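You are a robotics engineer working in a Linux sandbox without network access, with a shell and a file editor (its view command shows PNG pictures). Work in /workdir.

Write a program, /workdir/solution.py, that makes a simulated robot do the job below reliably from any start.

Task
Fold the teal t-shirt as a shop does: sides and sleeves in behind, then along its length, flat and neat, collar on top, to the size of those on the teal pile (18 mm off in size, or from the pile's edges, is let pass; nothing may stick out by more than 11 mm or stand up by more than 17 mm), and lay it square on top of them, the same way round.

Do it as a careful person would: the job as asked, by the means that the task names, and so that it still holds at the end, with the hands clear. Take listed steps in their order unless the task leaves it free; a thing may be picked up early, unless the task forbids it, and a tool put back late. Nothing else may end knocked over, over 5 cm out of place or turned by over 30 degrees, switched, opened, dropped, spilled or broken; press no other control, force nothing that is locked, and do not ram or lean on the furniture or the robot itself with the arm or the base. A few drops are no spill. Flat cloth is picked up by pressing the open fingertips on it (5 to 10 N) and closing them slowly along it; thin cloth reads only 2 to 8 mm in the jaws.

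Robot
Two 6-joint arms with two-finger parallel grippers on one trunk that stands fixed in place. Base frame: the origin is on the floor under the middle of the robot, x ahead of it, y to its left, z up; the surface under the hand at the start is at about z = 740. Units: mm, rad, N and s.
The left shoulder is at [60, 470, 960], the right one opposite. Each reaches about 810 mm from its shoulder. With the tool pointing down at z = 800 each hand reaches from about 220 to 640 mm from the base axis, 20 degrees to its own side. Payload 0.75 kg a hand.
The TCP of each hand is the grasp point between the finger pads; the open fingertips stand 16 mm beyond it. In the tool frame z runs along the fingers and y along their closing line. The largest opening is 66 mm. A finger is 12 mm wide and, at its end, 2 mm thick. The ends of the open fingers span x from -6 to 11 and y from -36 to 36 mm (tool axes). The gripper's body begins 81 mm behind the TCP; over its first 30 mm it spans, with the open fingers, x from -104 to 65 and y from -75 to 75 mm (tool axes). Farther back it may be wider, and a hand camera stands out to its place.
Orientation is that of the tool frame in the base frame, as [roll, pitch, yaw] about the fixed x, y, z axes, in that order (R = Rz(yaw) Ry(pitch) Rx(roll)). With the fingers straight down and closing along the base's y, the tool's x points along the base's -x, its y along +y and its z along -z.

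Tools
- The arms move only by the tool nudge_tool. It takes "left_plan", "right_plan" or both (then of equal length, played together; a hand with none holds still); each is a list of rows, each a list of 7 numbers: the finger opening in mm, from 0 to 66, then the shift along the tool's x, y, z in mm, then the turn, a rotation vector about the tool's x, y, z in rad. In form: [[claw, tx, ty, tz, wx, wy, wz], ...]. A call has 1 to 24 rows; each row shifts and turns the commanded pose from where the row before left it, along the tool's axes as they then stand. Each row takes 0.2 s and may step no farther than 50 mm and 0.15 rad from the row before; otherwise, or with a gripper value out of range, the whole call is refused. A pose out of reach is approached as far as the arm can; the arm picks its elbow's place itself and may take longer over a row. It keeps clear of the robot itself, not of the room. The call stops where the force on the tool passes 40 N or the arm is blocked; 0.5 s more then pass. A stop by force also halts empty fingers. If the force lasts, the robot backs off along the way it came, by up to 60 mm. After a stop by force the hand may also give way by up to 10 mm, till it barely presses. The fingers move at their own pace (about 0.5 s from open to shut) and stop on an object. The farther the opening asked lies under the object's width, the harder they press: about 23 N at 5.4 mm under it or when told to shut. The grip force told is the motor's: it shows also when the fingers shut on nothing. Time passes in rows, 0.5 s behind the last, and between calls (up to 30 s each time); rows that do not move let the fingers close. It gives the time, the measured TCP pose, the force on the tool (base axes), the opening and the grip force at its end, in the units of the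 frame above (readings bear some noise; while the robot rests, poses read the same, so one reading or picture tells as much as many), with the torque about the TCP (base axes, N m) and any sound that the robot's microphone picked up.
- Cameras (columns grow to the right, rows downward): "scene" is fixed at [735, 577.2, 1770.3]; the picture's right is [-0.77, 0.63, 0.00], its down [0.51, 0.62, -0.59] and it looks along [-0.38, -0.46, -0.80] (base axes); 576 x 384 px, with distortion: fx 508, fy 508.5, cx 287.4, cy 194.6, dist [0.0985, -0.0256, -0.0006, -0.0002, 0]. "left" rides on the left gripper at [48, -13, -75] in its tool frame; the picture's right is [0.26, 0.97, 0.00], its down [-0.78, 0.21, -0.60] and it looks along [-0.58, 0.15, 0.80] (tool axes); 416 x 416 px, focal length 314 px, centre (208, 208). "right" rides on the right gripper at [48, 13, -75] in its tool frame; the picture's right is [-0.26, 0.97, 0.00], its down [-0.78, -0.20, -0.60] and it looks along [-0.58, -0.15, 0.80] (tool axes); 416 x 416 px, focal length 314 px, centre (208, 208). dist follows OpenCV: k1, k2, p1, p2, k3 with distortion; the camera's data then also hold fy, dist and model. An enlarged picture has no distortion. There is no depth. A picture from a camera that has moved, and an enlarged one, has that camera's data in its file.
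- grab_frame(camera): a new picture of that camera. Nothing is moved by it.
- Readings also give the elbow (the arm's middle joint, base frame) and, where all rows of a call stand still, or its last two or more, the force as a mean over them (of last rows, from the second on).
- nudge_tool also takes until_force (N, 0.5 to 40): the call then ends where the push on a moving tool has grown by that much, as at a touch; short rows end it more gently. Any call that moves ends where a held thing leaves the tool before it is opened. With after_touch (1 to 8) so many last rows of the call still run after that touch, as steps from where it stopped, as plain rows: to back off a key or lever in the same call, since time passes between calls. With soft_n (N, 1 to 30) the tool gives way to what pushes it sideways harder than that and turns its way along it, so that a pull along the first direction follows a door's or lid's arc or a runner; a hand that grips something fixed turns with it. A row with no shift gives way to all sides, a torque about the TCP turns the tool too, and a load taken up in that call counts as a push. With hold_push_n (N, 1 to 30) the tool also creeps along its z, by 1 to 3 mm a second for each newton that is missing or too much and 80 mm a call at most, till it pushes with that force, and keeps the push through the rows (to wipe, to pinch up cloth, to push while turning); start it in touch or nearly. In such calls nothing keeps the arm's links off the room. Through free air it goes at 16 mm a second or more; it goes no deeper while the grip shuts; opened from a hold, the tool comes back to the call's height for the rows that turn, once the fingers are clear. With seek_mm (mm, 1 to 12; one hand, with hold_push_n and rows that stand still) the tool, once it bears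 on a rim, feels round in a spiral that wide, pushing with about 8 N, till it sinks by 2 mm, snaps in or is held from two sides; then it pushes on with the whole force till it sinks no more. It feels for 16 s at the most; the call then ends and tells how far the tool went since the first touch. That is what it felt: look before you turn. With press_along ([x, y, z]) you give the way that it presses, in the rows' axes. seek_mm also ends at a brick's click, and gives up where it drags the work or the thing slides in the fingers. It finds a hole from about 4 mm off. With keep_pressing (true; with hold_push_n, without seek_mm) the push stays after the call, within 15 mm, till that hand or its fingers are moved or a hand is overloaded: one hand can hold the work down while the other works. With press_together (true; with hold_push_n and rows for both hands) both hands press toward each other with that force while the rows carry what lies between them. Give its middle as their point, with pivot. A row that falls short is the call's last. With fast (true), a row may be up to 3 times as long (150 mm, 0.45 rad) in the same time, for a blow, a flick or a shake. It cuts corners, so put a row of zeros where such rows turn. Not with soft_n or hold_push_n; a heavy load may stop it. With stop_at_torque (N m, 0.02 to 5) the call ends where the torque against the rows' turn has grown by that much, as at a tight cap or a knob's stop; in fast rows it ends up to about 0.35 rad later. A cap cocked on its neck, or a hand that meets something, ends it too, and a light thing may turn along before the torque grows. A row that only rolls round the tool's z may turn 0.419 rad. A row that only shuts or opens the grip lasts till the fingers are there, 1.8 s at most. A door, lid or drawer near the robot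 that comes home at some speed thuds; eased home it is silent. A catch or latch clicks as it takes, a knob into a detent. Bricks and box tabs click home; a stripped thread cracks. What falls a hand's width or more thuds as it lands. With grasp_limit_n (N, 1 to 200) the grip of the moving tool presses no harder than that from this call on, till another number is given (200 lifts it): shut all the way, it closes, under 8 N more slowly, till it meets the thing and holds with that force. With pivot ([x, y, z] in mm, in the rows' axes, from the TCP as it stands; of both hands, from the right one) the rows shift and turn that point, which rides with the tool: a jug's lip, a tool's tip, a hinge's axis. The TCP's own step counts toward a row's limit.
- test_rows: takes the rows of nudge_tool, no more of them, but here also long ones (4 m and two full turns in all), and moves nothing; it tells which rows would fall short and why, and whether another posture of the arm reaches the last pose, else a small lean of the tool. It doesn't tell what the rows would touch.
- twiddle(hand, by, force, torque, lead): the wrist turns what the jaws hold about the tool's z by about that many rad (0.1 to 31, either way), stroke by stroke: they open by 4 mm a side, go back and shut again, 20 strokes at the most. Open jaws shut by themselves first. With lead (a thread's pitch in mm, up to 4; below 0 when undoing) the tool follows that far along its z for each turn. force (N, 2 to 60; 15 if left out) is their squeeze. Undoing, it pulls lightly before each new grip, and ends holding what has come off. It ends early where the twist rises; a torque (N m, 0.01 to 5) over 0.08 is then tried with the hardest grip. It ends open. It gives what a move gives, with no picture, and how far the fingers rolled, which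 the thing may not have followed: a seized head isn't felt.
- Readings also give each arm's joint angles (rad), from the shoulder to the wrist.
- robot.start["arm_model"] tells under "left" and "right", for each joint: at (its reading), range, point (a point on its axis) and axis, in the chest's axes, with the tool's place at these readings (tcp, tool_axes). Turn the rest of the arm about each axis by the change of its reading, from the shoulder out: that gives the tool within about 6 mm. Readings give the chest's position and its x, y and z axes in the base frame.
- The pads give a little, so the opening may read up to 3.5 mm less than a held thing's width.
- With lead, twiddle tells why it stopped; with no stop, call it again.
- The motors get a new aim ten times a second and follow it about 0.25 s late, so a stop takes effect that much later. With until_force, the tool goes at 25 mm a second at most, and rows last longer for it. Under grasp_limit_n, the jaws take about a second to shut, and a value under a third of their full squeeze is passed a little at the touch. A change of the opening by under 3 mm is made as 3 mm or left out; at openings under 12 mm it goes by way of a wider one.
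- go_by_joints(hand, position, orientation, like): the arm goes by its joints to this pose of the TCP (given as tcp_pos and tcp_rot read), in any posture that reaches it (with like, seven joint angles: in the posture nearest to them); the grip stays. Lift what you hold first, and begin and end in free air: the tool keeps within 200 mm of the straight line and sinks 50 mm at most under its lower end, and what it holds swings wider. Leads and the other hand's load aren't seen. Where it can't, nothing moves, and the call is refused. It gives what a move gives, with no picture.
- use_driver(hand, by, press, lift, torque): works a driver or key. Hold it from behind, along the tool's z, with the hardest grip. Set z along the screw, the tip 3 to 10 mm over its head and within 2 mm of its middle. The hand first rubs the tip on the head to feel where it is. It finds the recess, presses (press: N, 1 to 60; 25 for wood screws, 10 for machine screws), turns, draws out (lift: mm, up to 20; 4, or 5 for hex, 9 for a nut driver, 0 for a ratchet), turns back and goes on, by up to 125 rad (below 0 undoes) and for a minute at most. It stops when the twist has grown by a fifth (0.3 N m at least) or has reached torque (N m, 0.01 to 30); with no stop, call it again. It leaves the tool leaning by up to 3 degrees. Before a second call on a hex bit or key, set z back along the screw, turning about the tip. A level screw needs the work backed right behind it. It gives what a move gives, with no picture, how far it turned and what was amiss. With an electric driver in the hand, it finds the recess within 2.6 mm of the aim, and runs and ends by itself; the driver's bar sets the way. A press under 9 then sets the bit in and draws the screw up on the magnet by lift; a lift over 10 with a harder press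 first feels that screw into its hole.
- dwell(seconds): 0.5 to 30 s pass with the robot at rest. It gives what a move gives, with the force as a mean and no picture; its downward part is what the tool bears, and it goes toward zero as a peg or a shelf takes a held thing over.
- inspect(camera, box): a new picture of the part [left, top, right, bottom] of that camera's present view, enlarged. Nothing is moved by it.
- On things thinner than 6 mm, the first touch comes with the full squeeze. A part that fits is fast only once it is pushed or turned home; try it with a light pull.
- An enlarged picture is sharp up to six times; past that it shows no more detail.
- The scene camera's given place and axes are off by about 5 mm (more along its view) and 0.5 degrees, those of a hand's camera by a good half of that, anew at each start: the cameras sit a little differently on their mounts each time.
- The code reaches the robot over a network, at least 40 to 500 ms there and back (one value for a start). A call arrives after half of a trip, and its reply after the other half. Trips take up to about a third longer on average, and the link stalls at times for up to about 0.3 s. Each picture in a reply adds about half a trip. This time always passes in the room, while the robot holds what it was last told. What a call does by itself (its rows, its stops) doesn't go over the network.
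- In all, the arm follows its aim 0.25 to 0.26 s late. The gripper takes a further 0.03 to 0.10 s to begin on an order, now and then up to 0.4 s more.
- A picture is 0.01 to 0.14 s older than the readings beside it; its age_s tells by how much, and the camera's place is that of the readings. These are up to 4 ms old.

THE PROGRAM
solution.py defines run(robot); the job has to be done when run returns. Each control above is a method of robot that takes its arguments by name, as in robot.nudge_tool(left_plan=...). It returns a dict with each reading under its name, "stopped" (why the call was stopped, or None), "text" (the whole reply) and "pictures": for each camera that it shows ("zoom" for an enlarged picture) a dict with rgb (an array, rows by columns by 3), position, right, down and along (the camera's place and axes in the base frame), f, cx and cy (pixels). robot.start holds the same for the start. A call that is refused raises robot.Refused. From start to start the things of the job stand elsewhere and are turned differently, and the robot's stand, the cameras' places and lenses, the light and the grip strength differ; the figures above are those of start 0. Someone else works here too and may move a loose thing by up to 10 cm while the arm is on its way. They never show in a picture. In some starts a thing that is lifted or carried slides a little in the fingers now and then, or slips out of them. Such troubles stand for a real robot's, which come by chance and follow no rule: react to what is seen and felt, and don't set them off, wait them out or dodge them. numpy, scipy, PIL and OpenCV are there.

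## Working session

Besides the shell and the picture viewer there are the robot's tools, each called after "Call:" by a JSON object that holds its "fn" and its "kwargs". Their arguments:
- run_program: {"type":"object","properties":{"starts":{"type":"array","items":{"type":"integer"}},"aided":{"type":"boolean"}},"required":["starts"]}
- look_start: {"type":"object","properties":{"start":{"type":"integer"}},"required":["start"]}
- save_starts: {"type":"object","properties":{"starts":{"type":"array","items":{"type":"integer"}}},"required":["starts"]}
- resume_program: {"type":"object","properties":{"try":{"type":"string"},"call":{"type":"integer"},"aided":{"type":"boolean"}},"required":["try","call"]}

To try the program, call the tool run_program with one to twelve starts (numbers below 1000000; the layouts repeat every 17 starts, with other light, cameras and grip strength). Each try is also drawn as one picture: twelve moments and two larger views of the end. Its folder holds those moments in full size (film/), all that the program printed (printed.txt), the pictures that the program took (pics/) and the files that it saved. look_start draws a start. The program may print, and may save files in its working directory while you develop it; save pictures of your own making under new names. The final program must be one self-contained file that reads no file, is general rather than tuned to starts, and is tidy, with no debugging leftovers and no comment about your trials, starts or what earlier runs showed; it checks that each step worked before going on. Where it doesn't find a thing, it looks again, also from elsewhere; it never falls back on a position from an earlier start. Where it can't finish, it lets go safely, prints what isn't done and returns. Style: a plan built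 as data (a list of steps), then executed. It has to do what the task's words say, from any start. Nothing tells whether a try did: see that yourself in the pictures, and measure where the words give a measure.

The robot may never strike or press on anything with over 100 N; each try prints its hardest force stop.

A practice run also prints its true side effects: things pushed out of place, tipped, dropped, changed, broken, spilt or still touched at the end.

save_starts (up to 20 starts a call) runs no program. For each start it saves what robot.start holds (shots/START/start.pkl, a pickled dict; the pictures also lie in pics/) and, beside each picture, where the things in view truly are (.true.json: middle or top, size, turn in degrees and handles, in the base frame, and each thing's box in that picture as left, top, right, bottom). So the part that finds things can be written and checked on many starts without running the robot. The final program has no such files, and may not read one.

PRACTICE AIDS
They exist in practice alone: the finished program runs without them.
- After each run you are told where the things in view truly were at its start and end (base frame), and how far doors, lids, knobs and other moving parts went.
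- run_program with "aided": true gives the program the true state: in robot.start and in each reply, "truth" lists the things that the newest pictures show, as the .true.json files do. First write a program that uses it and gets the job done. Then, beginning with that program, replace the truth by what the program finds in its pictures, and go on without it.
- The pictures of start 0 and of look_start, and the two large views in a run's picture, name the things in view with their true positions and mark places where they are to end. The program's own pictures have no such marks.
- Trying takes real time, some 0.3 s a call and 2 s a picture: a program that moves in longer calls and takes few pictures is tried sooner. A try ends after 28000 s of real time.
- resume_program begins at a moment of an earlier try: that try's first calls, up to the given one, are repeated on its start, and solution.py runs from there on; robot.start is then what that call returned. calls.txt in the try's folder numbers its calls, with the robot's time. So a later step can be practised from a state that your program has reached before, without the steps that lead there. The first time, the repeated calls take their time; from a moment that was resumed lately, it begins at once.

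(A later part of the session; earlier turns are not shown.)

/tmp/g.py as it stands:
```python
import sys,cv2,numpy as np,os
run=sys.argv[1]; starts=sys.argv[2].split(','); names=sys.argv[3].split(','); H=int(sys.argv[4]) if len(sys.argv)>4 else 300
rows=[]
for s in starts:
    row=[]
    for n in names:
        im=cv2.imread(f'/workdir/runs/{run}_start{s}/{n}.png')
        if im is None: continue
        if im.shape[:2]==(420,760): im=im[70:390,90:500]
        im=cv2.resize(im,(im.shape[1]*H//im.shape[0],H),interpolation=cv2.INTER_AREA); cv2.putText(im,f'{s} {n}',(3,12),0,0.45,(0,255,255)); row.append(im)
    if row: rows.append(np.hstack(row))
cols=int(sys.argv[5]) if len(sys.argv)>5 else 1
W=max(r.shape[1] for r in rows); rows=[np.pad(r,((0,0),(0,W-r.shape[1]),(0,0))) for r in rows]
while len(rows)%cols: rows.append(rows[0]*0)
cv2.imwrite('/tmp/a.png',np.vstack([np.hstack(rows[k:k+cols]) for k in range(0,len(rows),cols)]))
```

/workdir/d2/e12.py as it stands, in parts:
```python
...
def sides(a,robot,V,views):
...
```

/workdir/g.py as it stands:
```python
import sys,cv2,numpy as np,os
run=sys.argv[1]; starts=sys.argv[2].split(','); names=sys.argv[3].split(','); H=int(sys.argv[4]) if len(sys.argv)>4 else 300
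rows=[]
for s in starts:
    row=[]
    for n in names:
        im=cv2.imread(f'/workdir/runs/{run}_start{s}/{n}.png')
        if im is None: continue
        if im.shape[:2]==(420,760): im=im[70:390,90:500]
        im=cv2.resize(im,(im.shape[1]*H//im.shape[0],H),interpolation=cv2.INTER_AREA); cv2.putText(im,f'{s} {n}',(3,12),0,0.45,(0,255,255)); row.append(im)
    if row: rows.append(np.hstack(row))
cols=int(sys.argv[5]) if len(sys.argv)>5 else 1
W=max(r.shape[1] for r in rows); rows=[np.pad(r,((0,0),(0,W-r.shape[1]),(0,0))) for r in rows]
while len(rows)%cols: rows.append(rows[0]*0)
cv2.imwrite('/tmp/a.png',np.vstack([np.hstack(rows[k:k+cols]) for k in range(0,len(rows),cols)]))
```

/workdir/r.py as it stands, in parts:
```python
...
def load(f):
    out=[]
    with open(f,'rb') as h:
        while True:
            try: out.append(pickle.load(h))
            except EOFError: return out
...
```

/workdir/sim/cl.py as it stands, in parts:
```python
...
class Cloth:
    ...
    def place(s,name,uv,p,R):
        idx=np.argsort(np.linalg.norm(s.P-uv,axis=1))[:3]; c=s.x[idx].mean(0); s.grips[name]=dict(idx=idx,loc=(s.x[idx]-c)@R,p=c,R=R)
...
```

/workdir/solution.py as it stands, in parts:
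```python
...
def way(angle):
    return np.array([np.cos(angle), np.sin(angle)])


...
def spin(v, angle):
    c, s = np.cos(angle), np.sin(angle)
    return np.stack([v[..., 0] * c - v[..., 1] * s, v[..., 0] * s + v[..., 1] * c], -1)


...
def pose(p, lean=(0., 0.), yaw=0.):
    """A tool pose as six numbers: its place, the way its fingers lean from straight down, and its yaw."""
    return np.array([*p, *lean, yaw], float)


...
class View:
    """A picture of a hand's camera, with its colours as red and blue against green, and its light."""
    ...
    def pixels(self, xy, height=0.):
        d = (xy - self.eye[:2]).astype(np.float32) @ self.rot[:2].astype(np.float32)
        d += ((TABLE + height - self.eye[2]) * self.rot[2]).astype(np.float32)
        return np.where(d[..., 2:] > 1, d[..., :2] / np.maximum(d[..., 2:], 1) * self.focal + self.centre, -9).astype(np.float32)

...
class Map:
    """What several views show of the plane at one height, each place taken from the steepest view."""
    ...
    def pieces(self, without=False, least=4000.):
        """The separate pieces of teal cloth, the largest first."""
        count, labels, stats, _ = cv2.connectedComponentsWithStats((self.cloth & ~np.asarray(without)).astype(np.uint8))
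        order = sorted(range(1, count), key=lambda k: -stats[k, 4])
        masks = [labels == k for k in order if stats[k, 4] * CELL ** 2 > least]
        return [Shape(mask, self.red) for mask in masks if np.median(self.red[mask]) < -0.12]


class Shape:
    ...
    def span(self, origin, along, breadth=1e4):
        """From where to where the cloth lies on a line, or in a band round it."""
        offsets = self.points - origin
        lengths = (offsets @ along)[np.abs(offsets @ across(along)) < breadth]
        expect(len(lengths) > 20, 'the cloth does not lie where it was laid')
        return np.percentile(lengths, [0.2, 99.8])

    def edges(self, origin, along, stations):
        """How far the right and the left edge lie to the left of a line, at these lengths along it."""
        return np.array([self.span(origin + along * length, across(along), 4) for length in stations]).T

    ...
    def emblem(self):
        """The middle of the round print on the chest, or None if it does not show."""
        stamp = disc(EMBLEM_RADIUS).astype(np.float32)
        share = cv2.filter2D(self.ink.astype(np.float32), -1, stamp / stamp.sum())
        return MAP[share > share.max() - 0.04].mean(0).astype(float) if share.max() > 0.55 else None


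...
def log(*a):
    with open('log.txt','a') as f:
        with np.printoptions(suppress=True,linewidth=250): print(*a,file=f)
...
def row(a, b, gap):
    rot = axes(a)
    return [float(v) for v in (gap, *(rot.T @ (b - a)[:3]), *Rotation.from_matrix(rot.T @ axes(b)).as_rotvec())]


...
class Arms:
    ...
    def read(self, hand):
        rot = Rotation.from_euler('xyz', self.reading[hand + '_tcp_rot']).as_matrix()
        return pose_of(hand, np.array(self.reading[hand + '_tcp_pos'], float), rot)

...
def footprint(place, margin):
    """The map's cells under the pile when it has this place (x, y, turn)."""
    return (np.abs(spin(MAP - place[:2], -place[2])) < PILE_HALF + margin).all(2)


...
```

View /tmp/a.png

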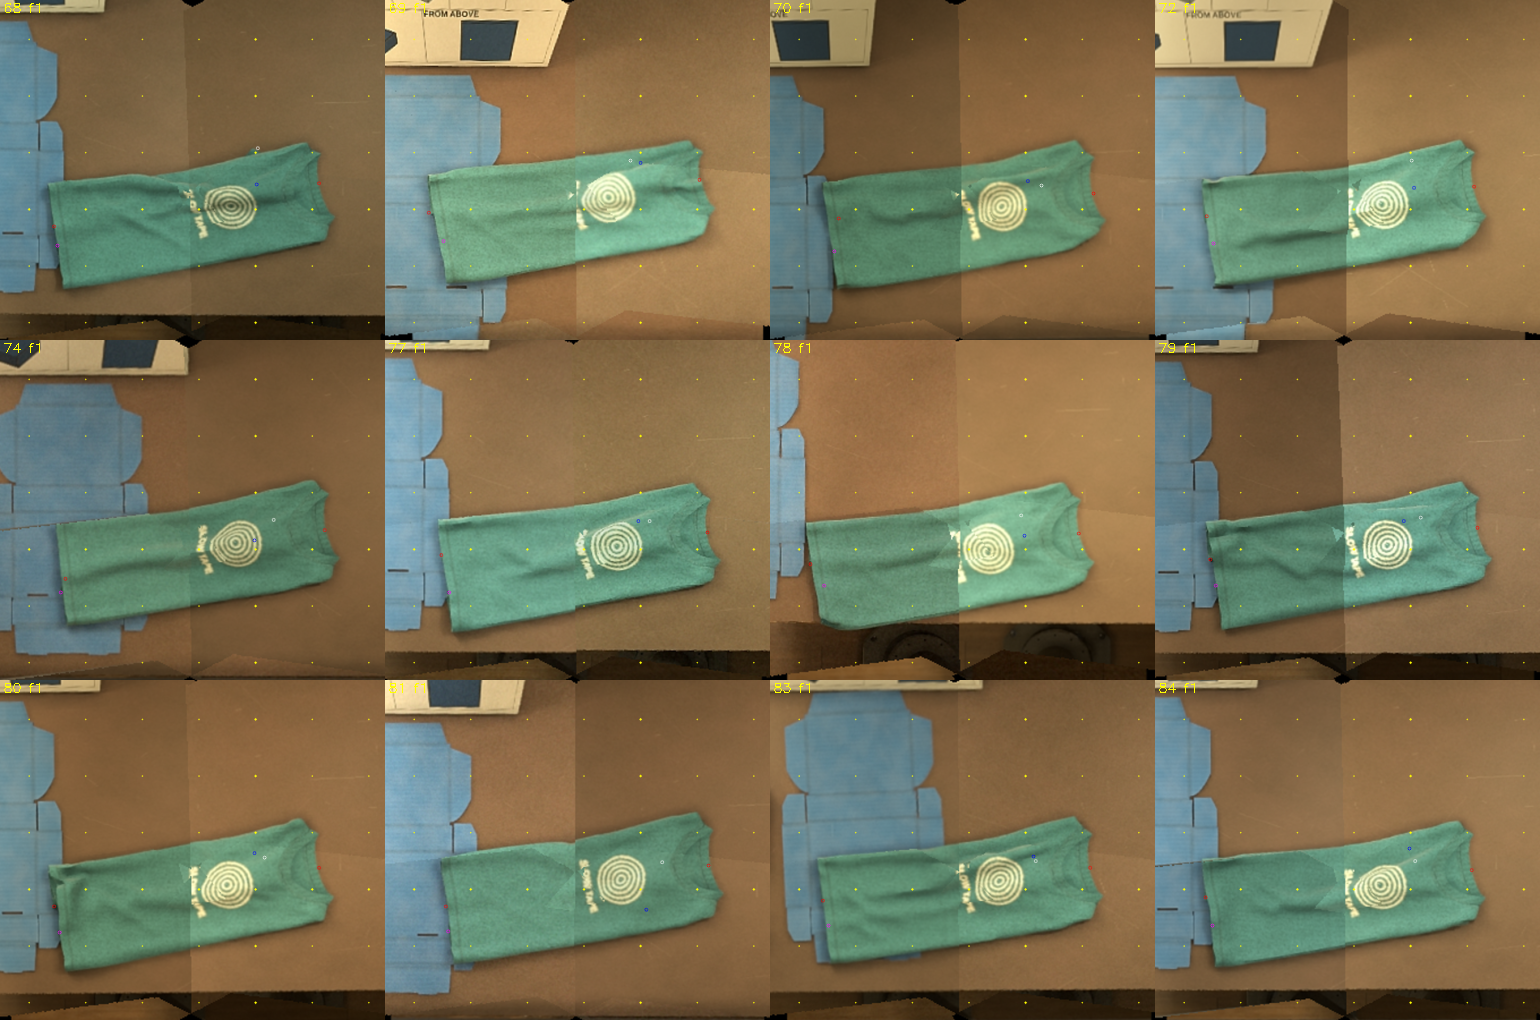

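```bash
cd /workdir; for s in 68 78; do sed -n '/^END/,$p' runs/025_start$s/log.txt | cut -c1-260; done; grep -n -i -B3 -A6 "force" runs/025_start79/log.txt | cut -c1-250 | head -40; cat runs/025_start79/printed.txt; for s in 68 69 70 72 74 77 78 79 80 81 83 84; do echo "$s $(awk '/^ t /{t=$2} /^STEP/{printf "%s ", t} END{print t}' runs/025_start$s/log.txt) pushes $(grep -c ^PUSH runs/025_start$s/log.txt) notes $(grep -c NOTE runs/025_start$s/log.txt) reclose $(grep -c RECLOSE runs/025_start$s/log.txt) $(grep -E '^(FETCHED|TOUCH|HANG|TILT)' runs/025_start$s/log.txt | tr '\n' ' ' | tr -s ' ')"; done
```

```text
END None
STEP take again
TAKE right [ 460. -277.] (array([ 460.33, -276.53,  805.  ,    0.  ,    0.  ,    0.34]), np.False_, [0])
 t 342.6   | r [ 459. -273.  821.] [0.   0.02 0.34] err [ 1.  5. -2.] F [0.4, 0.4, 0.8] gap 49.9
 t 345.5   | r [ 459. -276.  806.] [0.01 0.02 0.34] err [ 4.  7. -4.] F [1.2, -0.1, 8.1] gap 5.8
   pinch miss right [-0.8  0.9  1. ] gap 5.8
 t 347.7   | r [ 453. -282. 1130.] [-0.01  0.02  0.35] err [-3.  1.  3.] F [-3.6, -1.5, -3.4] gap 5.8
EXTRA None
  TRUTH x1 {'centre': [429.0, -258.0, 932.0], 'corners': [[350.0, -148.0, 826.0], [444.0, -338.0, 1014.0], [508.0, -286.0, 792.0], [419.0, -103.0, 779.0]], 'top_z': 1130.0, 'own_corners': [[467.0, -164.0, 790.0], [507.0, -258.0, 793.0], [473.0, -299.0, 1018.0]
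  SLAB [380.0, -240.0, 771.0] -69.0
  SLAB [393.0, -239.0, 750.0] -71.0
  TRUTH {'centre': [430.0, -258.0, 932.0], 'corners': [[350.0, -148.0, 826.0], [444.0, -339.0, 1014.0], [519.0, -249.0, 1024.0], [419.0, -103.0, 779.0]], 'top_z': 1130.0, 'own_corners': [[467.0, -164.0, 789.0], [507.0, -258.0, 793.0], [473.0, -299.0, 1018.0], 
 t 353.3   | r [ 326.  115. 1350.] [0.62 1.38 1.14] err [ 6.  6. -5.] F [1.2, 3.0, 1.3] gap 5.5
  TRUTH x2 {'centre': [346.0, 143.0, 1131.0], 'corners': [[291.0, 118.0, 903.0], [387.0, 96.0, 932.0], [391.0, 185.0, 1084.0], [282.0, 179.0, 898.0]], 'top_z': 1385.0, 'own_corners': [[346.0, 172.0, 860.0], [343.0, 128.0, 917.0], [364.0, 188.0, 1267.0], [317.0
HOME [ 522.1036377  -533.04174805   -0.15910143] [ 374.17367554 -243.69721985    0.34456312]
  TRUTH {'centre': [346.0, 140.0, 1131.0], 'corners': [[290.0, 109.0, 904.0], [386.0, 89.0, 932.0], [389.0, 185.0, 1084.0], [283.0, 171.0, 897.0]], 'top_z': 1385.0, 'own_corners': [[348.0, 163.0, 860.0], [341.0, 119.0, 917.0], [364.0, 188.0, 1267.0], [316.0, 1
END None
STEP take again
TAKE right [ 462. -261.] (array([ 462.07, -261.18,  805.  ,    0.  ,    0.  ,    0.35]), np.False_, [0])
 t 326.7   | r [ 465. -254.  822.] [-0.    0.01  0.35] err [ 6.  9. -1.] F [0.7, 0.2, 1.8] gap 49.7
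 t 330.1   | r [ 463. -262.  807.] [0.01 0.02 0.35] err [ 9.  9. -2.] F [2.2, 2.5, 7.2] gap 4.0
   pinch miss right [ 0.9 -0.4  1.9] gap 4.0
 t 332.4   | r [ 456. -268. 1129.] [-0.    0.01  0.36] err [3. 3. 2.] F [-4.0, -1.2, -2.8] gap 4.0
EXTRA None
  TRUTH x1 {'centre': [427.0, -257.0, 938.0], 'corners': [[365.0, -137.0, 807.0], [408.0, -325.0, 939.0], [494.0, -283.0, 1088.0], [426.0, -116.0, 786.0]], 'top_z': 1129.0, 'own_corners': [[452.0, -172.0, 787.0], [498.0, -257.0, 793.0], [468.0, -253.0, 1044.0]
  SLAB [374.0, -227.0, 771.0] -69.0
  SLAB [388.0, -225.0, 750.0] -71.0
  TRUTH {'centre': [425.0, -255.0, 938.0], 'corners': [[364.0, -136.0, 805.0], [406.0, -324.0, 939.0], [494.0, -283.0, 1088.0], [426.0, -116.0, 786.0]], 'top_z': 1130.0, 'own_corners': [[451.0, -172.0, 787.0], [498.0, -257.0, 793.0], [468.0, -251.0, 1045.0], [
 t 338.0   | r [ 328.  113. 1354.] [0.63 1.39 1.15] err [ 8.  3. -1.] F [0.5, 0.9, 1.4] gap 4.0
  TRUTH x2 {'centre': [336.0, 137.0, 1138.0], 'corners': [[270.0, 150.0, 1163.0], [299.0, 65.0, 905.0], [395.0, 122.0, 990.0], [383.0, 192.0, 1067.0]], 'top_z': 1397.0, 'own_corners': [[285.0, 136.0, 865.0], [327.0, 154.0, 925.0], [313.0, 178.0, 1289.0], [291.
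HOME [ 503.46865845 -445.8404541     0.16625087] [ 375.78994751 -228.69096375    0.34852698]
  TRUTH {'centre': [337.0, 133.0, 1138.0], 'corners': [[271.0, 142.0, 1163.0], [301.0, 52.0, 907.0], [397.0, 115.0, 967.0], [381.0, 191.0, 1066.0]], 'top_z': 1397.0, 'own_corners': [[292.0, 123.0, 865.0], [329.0, 147.0, 924.0], [311.0, 174.0, 1288.0], [291.0, 
175- t 304.7   | r [ 386. -489.  985.] [0.2  0.36 0.65] err [5. 8. 8.] F [-0.1, 0.2, 1.0] gap 66.0 | l [ 357.  328. 1062.] [ 0.36 -0.17 -0.43] err [-4. -2.  2.] F [0.9, 0.4, -0.1] gap 66.0
176- t 307.5   | r [ 383. -513.  788.] [0.06 0.31 1.39] err [ 7.  8. 11.] F [0.6, -0.4, 0.9] gap 66.0 | l [ 356.  328. 1062.] [ 0.36 -0.17 -0.43] err [-4. -2.  2.] F [0.9, -0.3, 0.1] gap 66.0
177- t 308.5   | r [ 377. -515.  761.] [0.06 0.32 1.4 ] err [ 8. 13. 10.] F [0.9, 0.0, 1.4] gap 66.0
178: t 310.5 stopped in row 6 (right hand): the force on the tool passed its limit at 40 N (the readings are from after the stop); the commanded pose is now the measured one  | r [ 407. -448.  758.] [0.03 0.33 1.5 ] err [-21. -82.   7.] F [1.9, 3.5, 
179- t 313.7   | r [ 429. -390.  757.] [-0.05  0.28  1.75] err [  0. -23.   1.] F [-2.9, -7.3, 9.5] gap 66.0
180- t 314.9   | r [ 439. -374.  757.] [-0.04  0.27  1.73] err [  6. -39.   6.] F [-6.8, -15.1, 21.7] gap 66.0
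181- t 316.7   | r [ 436. -386.  894.] [-0.09  0.28  1.78] err [ -6.  -7. -10.] F [-0.5, -0.1, -2.2] gap 66.0
182- t 322.5   | r [ 414. -269. 1104.] [ 0.42  0.55 -1.18] err [ -0.  -8. -17.] F [-0.1, -1.2, -1.9] gap 66.0
183- t 324.8   | r [ 406. -231. 1167.] [ 0.57  0.63 -2.04] err [  0.  -4. -17.] F [-0.4, -0.4, -2.8] gap 66.0
184-  view 37 right
68  24.4 41.6 71.4 96.4 113.5 151.7 187.7 219.6 280.5 310.8 331.9 336.7 353.3 pushes 2 notes 0 reclose 0 FETCHED [ 374.17 -243.7 0.34] [ 388. -243.92 0.22] 16 TOUCH 134 HANG 236 TILT -0.25 
69  23.3 44.3 68.5 92.9 114.5 147.8 182.2 214.0 284.4 318.2 338.3 343.0 pushes 3 notes 2 reclose 0 FETCHED [ 383.25 -241.81 0.3 ] [ 388. -237.49 0.22] 8 TOUCH 16 HANG 236 TILT -0.05 
70  28.1 46.3 71.3 96.8 120.0 160.6 198.4 233.3 269.1 305.7 327.6 332.6 pushes 1 notes 0 reclose 0 FETCHED [ 389.81 -254.34 0.29] [ 388. -245.56 0.22] 10 TOUCH 0 HANG 236 TILT 0.1 
72  31.8 50.5 80.8 103.4 122.7 165.4 205.1 238.1 306.3 345.6 368.5 373.5 pushes 2 notes 3 reclose 1 FETCHED [ 388.12 -245.14 0.19] [ 388. -239.64 0.22] 5 TOUCH 0 HANG 236 TILT 0.25 
74  23.5 40.1 67.8 93.1 115.6 149.4 185.4 217.2 255.2 289.3 309.8 314.8 pushes 1 notes 0 reclose 0 FETCHED [ 381.94 -264.5 0.27] [ 388. -255.01 0.22] 11 TOUCH 0 HANG 236 TILT 0.0 
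77  24.7 45.8 69.8 89.8 107.0 145.8 181.5 214.1 273.0 308.6 329.4 334.3 pushes 2 notes 0 reclose 0 FETCHED [ 376.08 -250.78 0.34] [ 388. -247.16 0.22] 14 TOUCH 20 HANG 236 TILT -0.25 
78  24.7 41.0 65.5 85.7 103.6 142.1 177.2 204.2 261.1 295.9 316.5 321.1 338.0 pushes 2 notes 0 reclose 0 FETCHED [ 375.79 -228.69 0.35] [ 388. -223.87 0.22] 15 TOUCH 19 HANG 236 TILT -0.2 
79  29.5 52.4 82.7 108.4 133.2 183.7 235.8 271.3 324.8 358.9 381.2 386.0 pushes 2 notes 0 reclose 0 FETCHED [ 378.44 -263.67 0.23] [ 388. -247.37 0.22] 17 TOUCH 0 HANG 236 TILT 0.0 
80  23.1 38.9 69.1 90.3 107.8 145.5 184.3 216.3 274.1 303.7 323.9 328.7 pushes 2 notes 0 reclose 0 FETCHED [ 388.03 -246.54 0.35] [ 388. -242.57 0.22] 10 TOUCH 6 HANG 236 TILT -0.05 
81  28.6 47.1 73.5 94.7 118.1 159.4 197.7 232.4 295.6 333.2 355.3 360.3 pushes 2 notes 0 reclose 0 FETCHED [ 379.8 -259.15 0.33] [ 388. -254.32 0.22] 12 TOUCH 9 HANG 236 TILT -0.2 
83  32.2 51.5 77.6 99.5 119.9 163.6 203.9 241.4 312.7 352.0 375.2 380.3 pushes 2 notes 0 reclose 0 FETCHED [ 386.52 -247.54 0.34] [ 388. -242.58 0.22] 10 TOUCH 10 HANG 236 TILT -0.1 
84  25.2 47.1 76.5 100.9 119.5 158.1 189.1 221.8 256.6 287.5 308.1 312.9 pushes 1 notes 0 reclose 0 FETCHED [ 384.93 -244.83 0.29] [ 388. -236.93 0.22] 9 TOUCH 0 HANG 236 TILT -0.05 
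```

```bash
cd /workdir; python3 g.py 025 68,78 x1,x2 400 1
```

```text
(no output)
```

View /tmp/a.png

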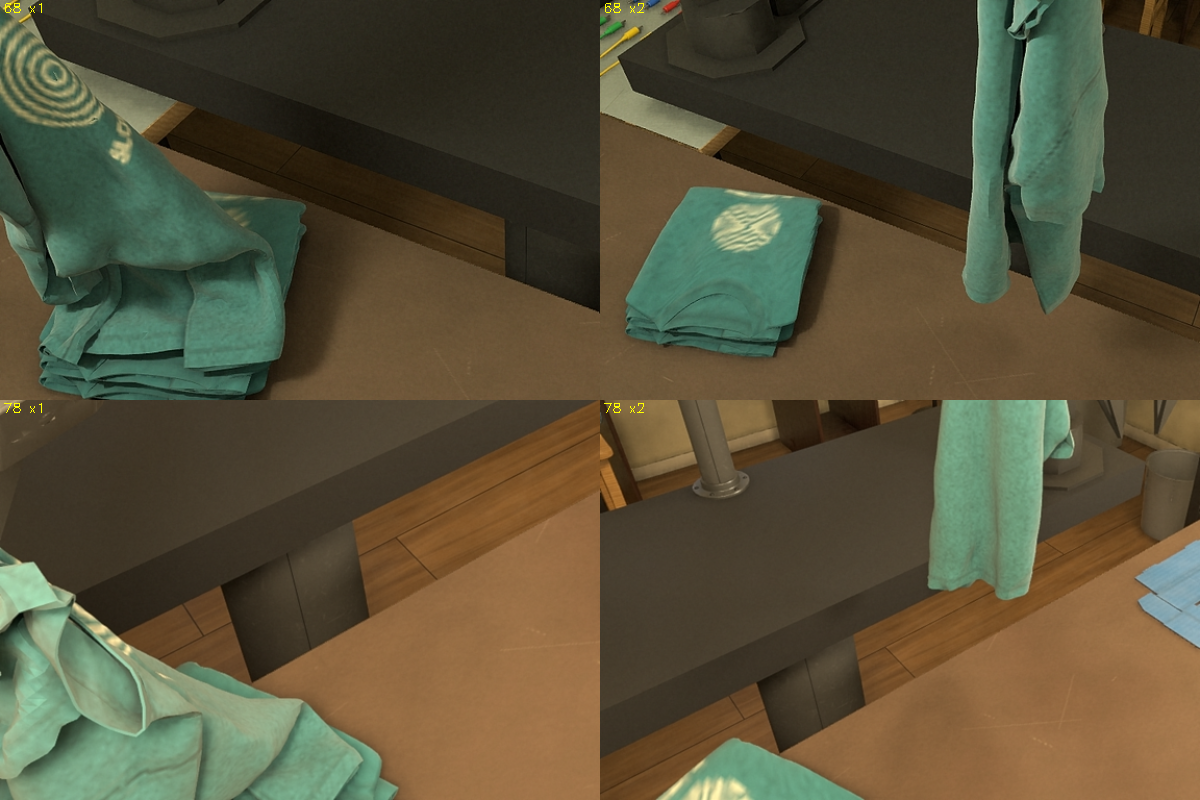

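```bash
cd /workdir; for d in runs/024_start*; do echo "$(basename $d) $(grep -hE "^layout" $d/log.txt | grep -oE "'depth.*") $(sed -n '/^PACKET g1/,$p' $d/log.txt | grep -E "^(PAT|SQUARED|PACKET)|TRUTH" | sed -E "s/.*TRUTH.*'top_z': ([0-9]+).*/\1/; s/^PAT \(\((-?[0-9]+).*/P\1/; s/^SQUARED.*/S/; s/^PACKET (g.).*/\1/" | tr '\n' ' ')"; done; python3 - <<'EOF'
import pickle,json,glob
for f in sorted(glob.glob('/workdir/shots/0/pics/*.true.json')):
    for t in json.load(open(f)):
        if 'teal' in t['name']: print(t)
EOF
sed -n '/^STEP pat/,/^END/p' runs/025_start72/log.txt | cut -c1-240
```

```text
024_start51 'depth': 0, 'rest': 0} g1 824 S 824 S 824 g2 824 P-92 824 P-15 820 P20 818 P50 818 P80 818 g3 818 S 822 S 822 g4 822 g5 821 819 818 818 
024_start52 'depth': -12, 'rest': 0} 
024_start53 'depth': 0, 'rest': 2} g1 826 S 827 S 831 g2 831 P-92 828 P-15 821 P20 818 P50 818 P80 818 g3 818 S 818 S 818 g4 818 g5 818 818 818 
024_start54 'depth': -12, 'rest': 2} g1 823 S 823 S 823 g2 823 816 816 816 777 777 
024_start56 'depth': 0, 'rest': 0} 
024_start58 'depth': -12, 'rest': 0} g1 819 S 820 S 828 g2 828 P-92 824 P-15 819 P20 815 P50 815 P80 815 g3 815 S 817 S 817 g4 817 g5 813 813 813 
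024_start59 'depth': 0, 'rest': 2} g1 825 S 825 S 826 g2 826 P-92 823 P-15 820 P20 818 P50 815 P80 815 g3 815 S 821 S 821 g4 821 g5 815 815 815 815 
024_start61 'depth': -12, 'rest': 2} 
024_start62 'depth': 0, 'rest': 0} g1 821 S 821 S 822 g2 822 P-92 821 P-15 816 P20 816 P50 816 P80 816 g3 816 S 816 S 815 g4 815 g5 815 815 814 814 
024_start63 'depth': -12, 'rest': 0} g1 824 S 824 S 826 g2 826 P-92 824 P-15 820 P20 820 P50 818 P80 818 g3 818 S 819 S 818 g4 818 g5 816 816 817 817 
024_start65 'depth': 0, 'rest': 2} g1 825 S 826 S 826 g2 826 P-92 824 P-15 819 P20 815 P50 815 P80 815 g3 815 S 815 S 815 g4 815 g5 816 815 815 815 
024_start67 'depth': -12, 'rest': 2} g1 818 S 818 S 822 g2 822 830 830 830 1001 
STEP pat the folded shirt flat
 t 350.2   | l [ 358.  331. 1055.] [ 0.36 -0.17 -0.44] err [-2.  1. -5.] F [2.6, -1.4, 1.0] gap 44.2 | r [ 413. -223. 1176.] [ 0.58  0.67 -2.03] err [ 7.  2. -8.] F [-1.9, -1.2, -0.7] gap 44.5
 t 351.5   | r [ 414. -222. 1177.] [ 0.58  0.67 -2.03] err [ 8.  3. -8.] F [-2.4, -0.9, -1.2] gap 66.0
  view 38 right
PACKET g1 [ 388.12 -245.14    0.19] len [-118.  125.] edges [ -88.  -91.  -95.  -96.  -99. -105. -108.] [100. 108. 114. 119. 124. 127. 118.] emblem [-32.   8.]
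  TRUTH g1z {'centre': [386.0, -235.0, 796.0], 'corners': [[260.0, -178.0, 790.0], [293.0, -335.0, 804.0], [506.0, -334.0, 784.0], [470.0, -112.0, 793.0]], 'top_z': 824.0, 'own_corners': [[467.0, -154.0, 787.0], [513.0, -255.0, 788.0], [430
 t 357.9   | r [ 377. -195.  860.] [0.   0.01 0.18] err [12. 10.  2.] F [0.4, -0.1, 0.9] gap 44.0 | l [ 357.  331. 1054.] [ 0.36 -0.17 -0.44] err [-3.  1. -6.] F [0.9, -1.4, 1.4] gap 44.2
 t 363.5   | r [ 408. -207.  819.] [-0.02 -0.01  0.2 ] err [  7.   2. -12.] F [0.2, 0.3, -1.7] gap 44.0
 t 367.2   | r [ 448. -265.  845.] [-0.03 -0.01  0.19] err [  4.   3. -19.] F [-0.7, 0.5, -1.8] gap 44.0
 t 368.5   | r [ 449. -265.  925.] [-0.03 -0.01  0.2 ] err [  6.   3. -19.] F [-0.5, 0.4, -1.2] gap 44.0
STEP check the folded shirt
 t 373.5   | r [ 417. -221. 1174.] [ 0.57  0.66 -2.03] err [ 11.   3. -11.] F [1.1, -0.4, 0.1] gap 66.0
  view 39 right
PACKET g2 [ 388.12 -245.14    0.19] len [-117.  127.] edges [ -89.  -91.  -95.  -96. -101. -107. -109.] [ 99. 108. 114. 119. 124. 127. 120.] emblem [-33.   6.]
  TRUTH g2z {'centre': [386.0, -235.0, 794.0], 'corners': [[260.0, -178.0, 790.0], [292.0, -337.0, 802.0], [506.0, -334.0, 786.0], [472.0, -113.0, 796.0]], 'top_z': 820.0, 'own_corners': [[468.0, -152.0, 786.0], [515.0, -258.0, 789.0], [434
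CHECK [109. 127.] 234.0 [117. 127.] [-33.   6.]
END NoneTraceback (most recent call last):
  File "<stdin>", line 4, in <module>
TypeError: string indices must be integers, not 'str'
```

```bash
cd /workdir; python3 - <<'EOF'
import cv2,glob,numpy as np
ims=[]
for f in sorted(glob.glob('runs/024_start*/sl.png')):
    im=cv2.imread(f); im=cv2.resize(im[110:300,60:360],None,fx=2.2,fy=2.2,interpolation=cv2.INTER_CUBIC); cv2.putText(im,f[14:16],(5,20),0,.7,(0,255,255)); ims.append(im)
while len(ims)%3: ims.append(ims[0]*0)
cv2.imwrite('/tmp/a.png',np.vstack([np.hstack(ims[k:k+3]) for k in range(0,len(ims),3)]))
EOF
python3 -c "
import json,glob
for f in sorted(glob.glob('/workdir/shots/0/pics/*.true.json'))[:3]:
    d=json.load(open(f)); print(str(d)[:100]); 
    for t in (d if isinstance(d,list) else d.get('things',[])):
        if 'teal' in t['name']: print(t)
"
```

```text
{'time_s': 0.0, 'things': [{'name': 'teal t-shirt', 'centre': [481.0, 137.0, 766.0], 'corners': [[35
{'name': 'teal t-shirt', 'centre': [481.0, 137.0, 766.0], 'corners': [[354.0, 152.0, 745.0], [438.0, 10.0, 769.0], [601.0, 127.0, 743.0], [524.0, 280.0, 748.0]], 'top_z': 820.0, 'own_corners': [[422.0, 136.0, 746.0], [464.0, 170.0, 742.0], [478.0, 102.0, 741.0], [534.0, 273.0, 747.0]], 'lies_open': 0.2, 'neck': [533.0, 158.0, 742.0], 'box': [0, 0, 127, 156]}
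{'time_s': 0.0, 'things': [{'name': 'teal t-shirt', 'centre': [481.0, 137.0, 766.0], 'corners': [[35
{'name': 'teal t-shirt', 'centre': [481.0, 137.0, 766.0], 'corners': [[354.0, 152.0, 745.0], [438.0, 10.0, 769.0], [601.0, 127.0, 743.0], [524.0, 280.0, 748.0]], 'top_z': 820.0, 'own_corners': [[422.0, 136.0, 746.0], [464.0, 170.0, 742.0], [478.0, 102.0, 741.0], [534.0, 273.0, 747.0]], 'lies_open': 0.2, 'neck': [533.0, 158.0, 742.0], 'box': [308, 25, 416, 152]}
{'time_s': 0.0, 'things': [{'name': 'teal t-shirt', 'centre': [481.0, 137.0, 766.0], 'corners': [[35
{'name': 'teal t-shirt', 'centre': [481.0, 137.0, 766.0], 'corners': [[354.0, 152.0, 745.0], [438.0, 10.0, 769.0], [601.0, 127.0, 743.0], [524.0, 280.0, 748.0]], 'top_z': 820.0, 'own_corners': [[422.0, 136.0, 746.0], [464.0, 170.0, 742.0], [478.0, 102.0, 741.0], [534.0, 273.0, 747.0]], 'lies_open': 0.2, 'neck': [533.0, 158.0, 742.0], 'box': [203, 231, 299, 346]}
```

View /tmp/a.png

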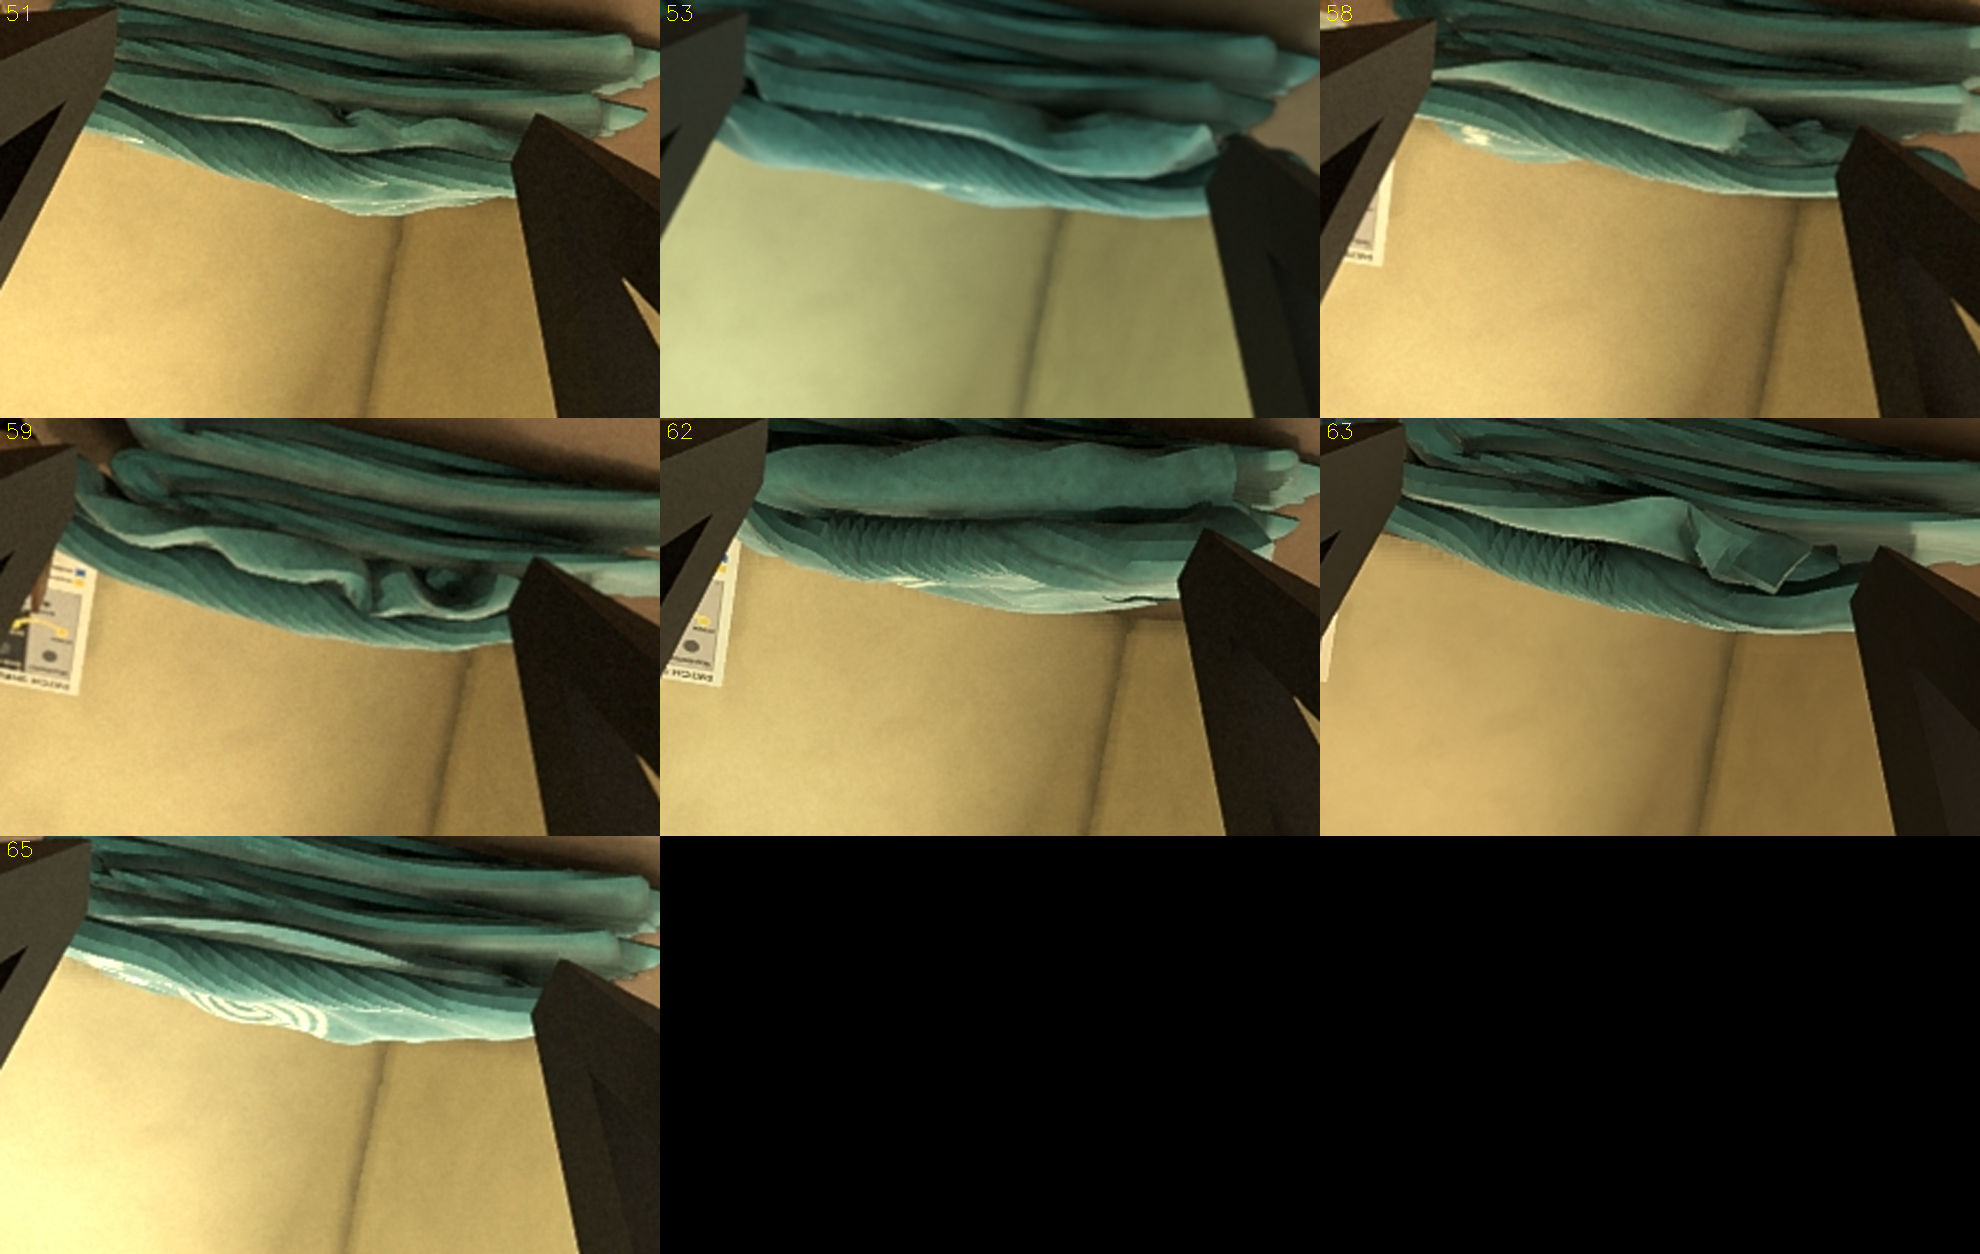

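```bash
cd /workdir; cat > af.py <<'EOF'
import re,sys,glob,pickle,ast,numpy as np,cv2
import solution as P
np.set_printoptions(suppress=True,linewidth=200)
nums=lambda s:[np.array([float(x) for x in t.split()]) for t in re.findall(r'\[([^\]]*)\]',s)]
def views(d):
    out=[]
    with open(d+'/views.pkl','rb') as f:
        while True:
            try: out.append(pickle.load(f))
            except EOFError: return out
def build(x):
    v=P.View(x['hand'],dict(rgb=x['rgb'],position=x['eye'],right=x['rot'][:,0],down=x['rot'][:,1],along=x['rot'][:,2],f=x['focal'],cx=x['centre'][0]+.5,cy=x['centre'][1]+.5),P.pose([400,0,1000])); return v
def measure(v,place):
    f=P.way(place[2]); s=P.Map([v],53).pieces(~P.footprint(place,70),15000)[0]; sides=s.edges(place[:2],f,np.arange(-90,91,15))*[[-1],[1]]; e=s.emblem()
    return f"sides {sides.max(1).round()} W {sides.sum(0).max():.0f} ends {(s.span(place[:2],f)*[-1,1]).round()} emb {None if e is None else P.spin(e-place[:2],-place[2]).round()}"
ims=[]
for d in sorted(glob.glob('runs/%s_start*'%sys.argv[1])):
    L=open(d+'/log.txt').read().split('\n'); ks=[k for k,l in enumerate(L) if l.startswith('PACKET')]; ps=[k for k,l in enumerate(L) if l.startswith('PILE')]
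    if not ks or ps[-1]<ks[-1]: continue
    X=views(d); row=[]; txt=[]
    for k in (ks[-1],ps[-1]):
        n=int([l for l in L[:k] if l.startswith('  view')][-1].split()[1]); v=build(X[n]); pl=nums(L[k])[0]; txt.append(measure(v,pl))
        g=np.stack(np.meshgrid(np.arange(160,-160,-1.),np.arange(150,-150,-1.),indexing='ij'),-1); row.append(cv2.remap(X[n]['rgb'],v.pixels(pl[:2]+P.spin(g,pl[2]),53),None,cv2.INTER_LINEAR)[...,::-1])
    im=np.hstack(row); cv2.putText(im,d[5:],(3,12),0,.45,(0,255,255)); ims.append(im)
    print(d[5:],*txt,nums([l for l in L if l.startswith('HOME')][0]),sep=' | ')
while len(ims)%3: ims.append(ims[0]*0)
cv2.imwrite('/tmp/a.png',np.vstack([np.hstack(ims[k:k+3]) for k in range(0,len(ims),3)]))
EOF
python3 af.py '02[34]'
```

```text
023_start34 | sides [118. 126.] W 244 ends [124. 120.] emb [-42.  -1.] | sides [122. 121.] W 243 ends [119. 123.] emb [-40.   3.] | [array([ 522.42889404, -532.85827637,   -0.16392397]), array([ 512.01379395, -525.28009033,   -0.13638288])]
023_start37 | sides [120. 102.] W 221 ends [119. 125.] emb [-23. -16.] | sides [113. 109.] W 222 ends [120. 124.] emb [-26. -11.] | [array([ 408.1656189 , -642.51416016,   -0.44484549]), array([ 393.65719604, -635.25073242,   -0.53489783])]
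023_start39 | sides [128. 119.] W 246 ends [121. 123.] emb [-40.  -3.] | sides [101. 101.] W 200 ends [110. 111.] emb [-46.   7.] | [array([ 417.38595581, -682.62432861,   -0.23951789]), array([ 408.45370483, -676.06402588,   -0.29054914])]
023_start41 | sides [117. 119.] W 236 ends [122. 116.] emb [-39.   5.] | sides [118. 114.] W 232 ends [118. 122.] emb [-35.   3.] | [array([ 390.43859863, -412.06015015,   -0.26740512]), array([ 379.83309937, -412.1227417 ,   -0.33587787])]
023_start42 | sides [113. 117.] W 228 ends [120. 123.] emb [-29.  -2.] | sides [117. 110.] W 228 ends [119. 123.] emb [-29.  -3.] | [array([ 483.0249939 , -500.31369019,   -0.39104156]), array([ 482.94274902, -503.06008911,   -0.25227315])]
023_start44 | sides [110. 120.] W 230 ends [124. 114.] emb [-43.   2.] | sides [101. 100.] W 200 ends [112. 111.] emb [-49.   7.] | [array([ 501.31692505, -443.99554443,    0.17064275]), array([ 509.09521484, -448.89486694,    0.21552023])]
023_start45 | sides [110. 115.] W 224 ends [130. 111.] emb [-48.  -0.] | sides [116. 111.] W 223 ends [118. 122.] emb [-38.  -2.] | [array([ 446.09796143, -386.66046143,   -0.41800708]), array([ 436.83761597, -384.49234009,   -0.2705243 ])]
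023_start46 | sides [118. 115.] W 232 ends [123. 121.] emb [-40.   1.] | sides [112. 128.] W 240 ends [120. 123.] emb [-37.   4.] | [array([ 548.49890137, -499.39004517,    0.08295584]), array([ 553.24420166, -500.38006592,    0.11617669])]
023_start48 | sides [112. 103.] W 216 ends [126. 117.] emb [-41.  -4.] | sides [ 99. 100.] W 198 ends [110. 110.] emb [-46.   7.] | [array([ 507.93475342, -546.43060303,   -0.47943224]), array([ 503.94213867, -552.09265137,   -0.35698854])]
024_start51 | sides [125.  94.] W 215 ends [126. 116.] emb [-41. -15.] | sides [112. 107.] W 218 ends [119. 125.] emb [-34.  -4.] | [array([ 522.12884521, -533.76281738,   -0.16027284]), array([ 523.95153809, -543.29241943,   -0.04827443])]
024_start53 | sides [119. 123.] W 240 ends [124. 118.] emb [-34.  -3.] | sides [119. 120.] W 237 ends [119. 123.] emb [-29.  -7.] | [array([ 470.19042969, -456.31567383,    0.4240785 ]), array([ 466.77288818, -461.68218994,    0.31586497])]
024_start54 | sides [117. 126.] W 242 ends [122. 121.] emb [-34.  19.] | sides [101. 100.] W 199 ends [110. 111.] emb [-46.   6.] | [array([ 409.35140991, -642.69500732,   -0.44218926]), array([ 404.06488037, -630.96520996,   -0.43672715])]
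024_start58 | sides [112. 115.] W 226 ends [119. 133.] emb [-28.  -8.] | sides [112. 113.] W 224 ends [123. 131.] emb [-33.  -8.] | [array([ 392.07623291, -412.14373779,   -0.26414838]), array([ 390.66860962, -417.9788208 ,   -0.27578377])]
024_start59 | sides [130. 102.] W 229 ends [128. 129.] emb [-46. -20.] | sides [115. 116.] W 225 ends [126. 126.] emb [-46. -12.] | [array([ 484.55236816, -501.5965271 ,   -0.39249382]), array([ 491.72232056, -516.86920166,   -0.36683234])]
024_start62 | sides [129. 132.] W 259 ends [130. 116.] emb [-39. -14.] | sides [121. 141.] W 262 ends [122. 126.] emb [-30.  -5.] | [array([ 448.46429443, -385.62030029,   -0.41306595]), array([ 440.15661621, -379.56359863,   -0.30843557])]
024_start63 | sides [129. 118.] W 244 ends [127. 132.] emb [-51. -18.] | sides [113. 119.] W 230 ends [124. 125.] emb [-53. -20.] | [array([ 550.02050781, -499.40908813,    0.08146159]), array([ 539.28173828, -510.52722168,    0.04919334])]
024_start65 | sides [116. 102.] W 215 ends [130. 118.] emb [-41.  -6.] | sides [109. 106.] W 213 ends [121. 127.] emb [-32.  -2.] | [array([ 507.97335815, -546.75769043,   -0.47720122]), array([ 503.87127686, -550.74682617,   -0.37121882])]
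024_start67 | sides [130. 130.] W 257 ends [122. 124.] emb [-36.  -7.] | sides [101. 100.] W 199 ends [110. 110.] emb [-47.   6.] | [array([ 498.69619751, -505.7651062 ,    0.53063236]), array([ 497.38372803, -498.54904175,    0.52399269])]
```

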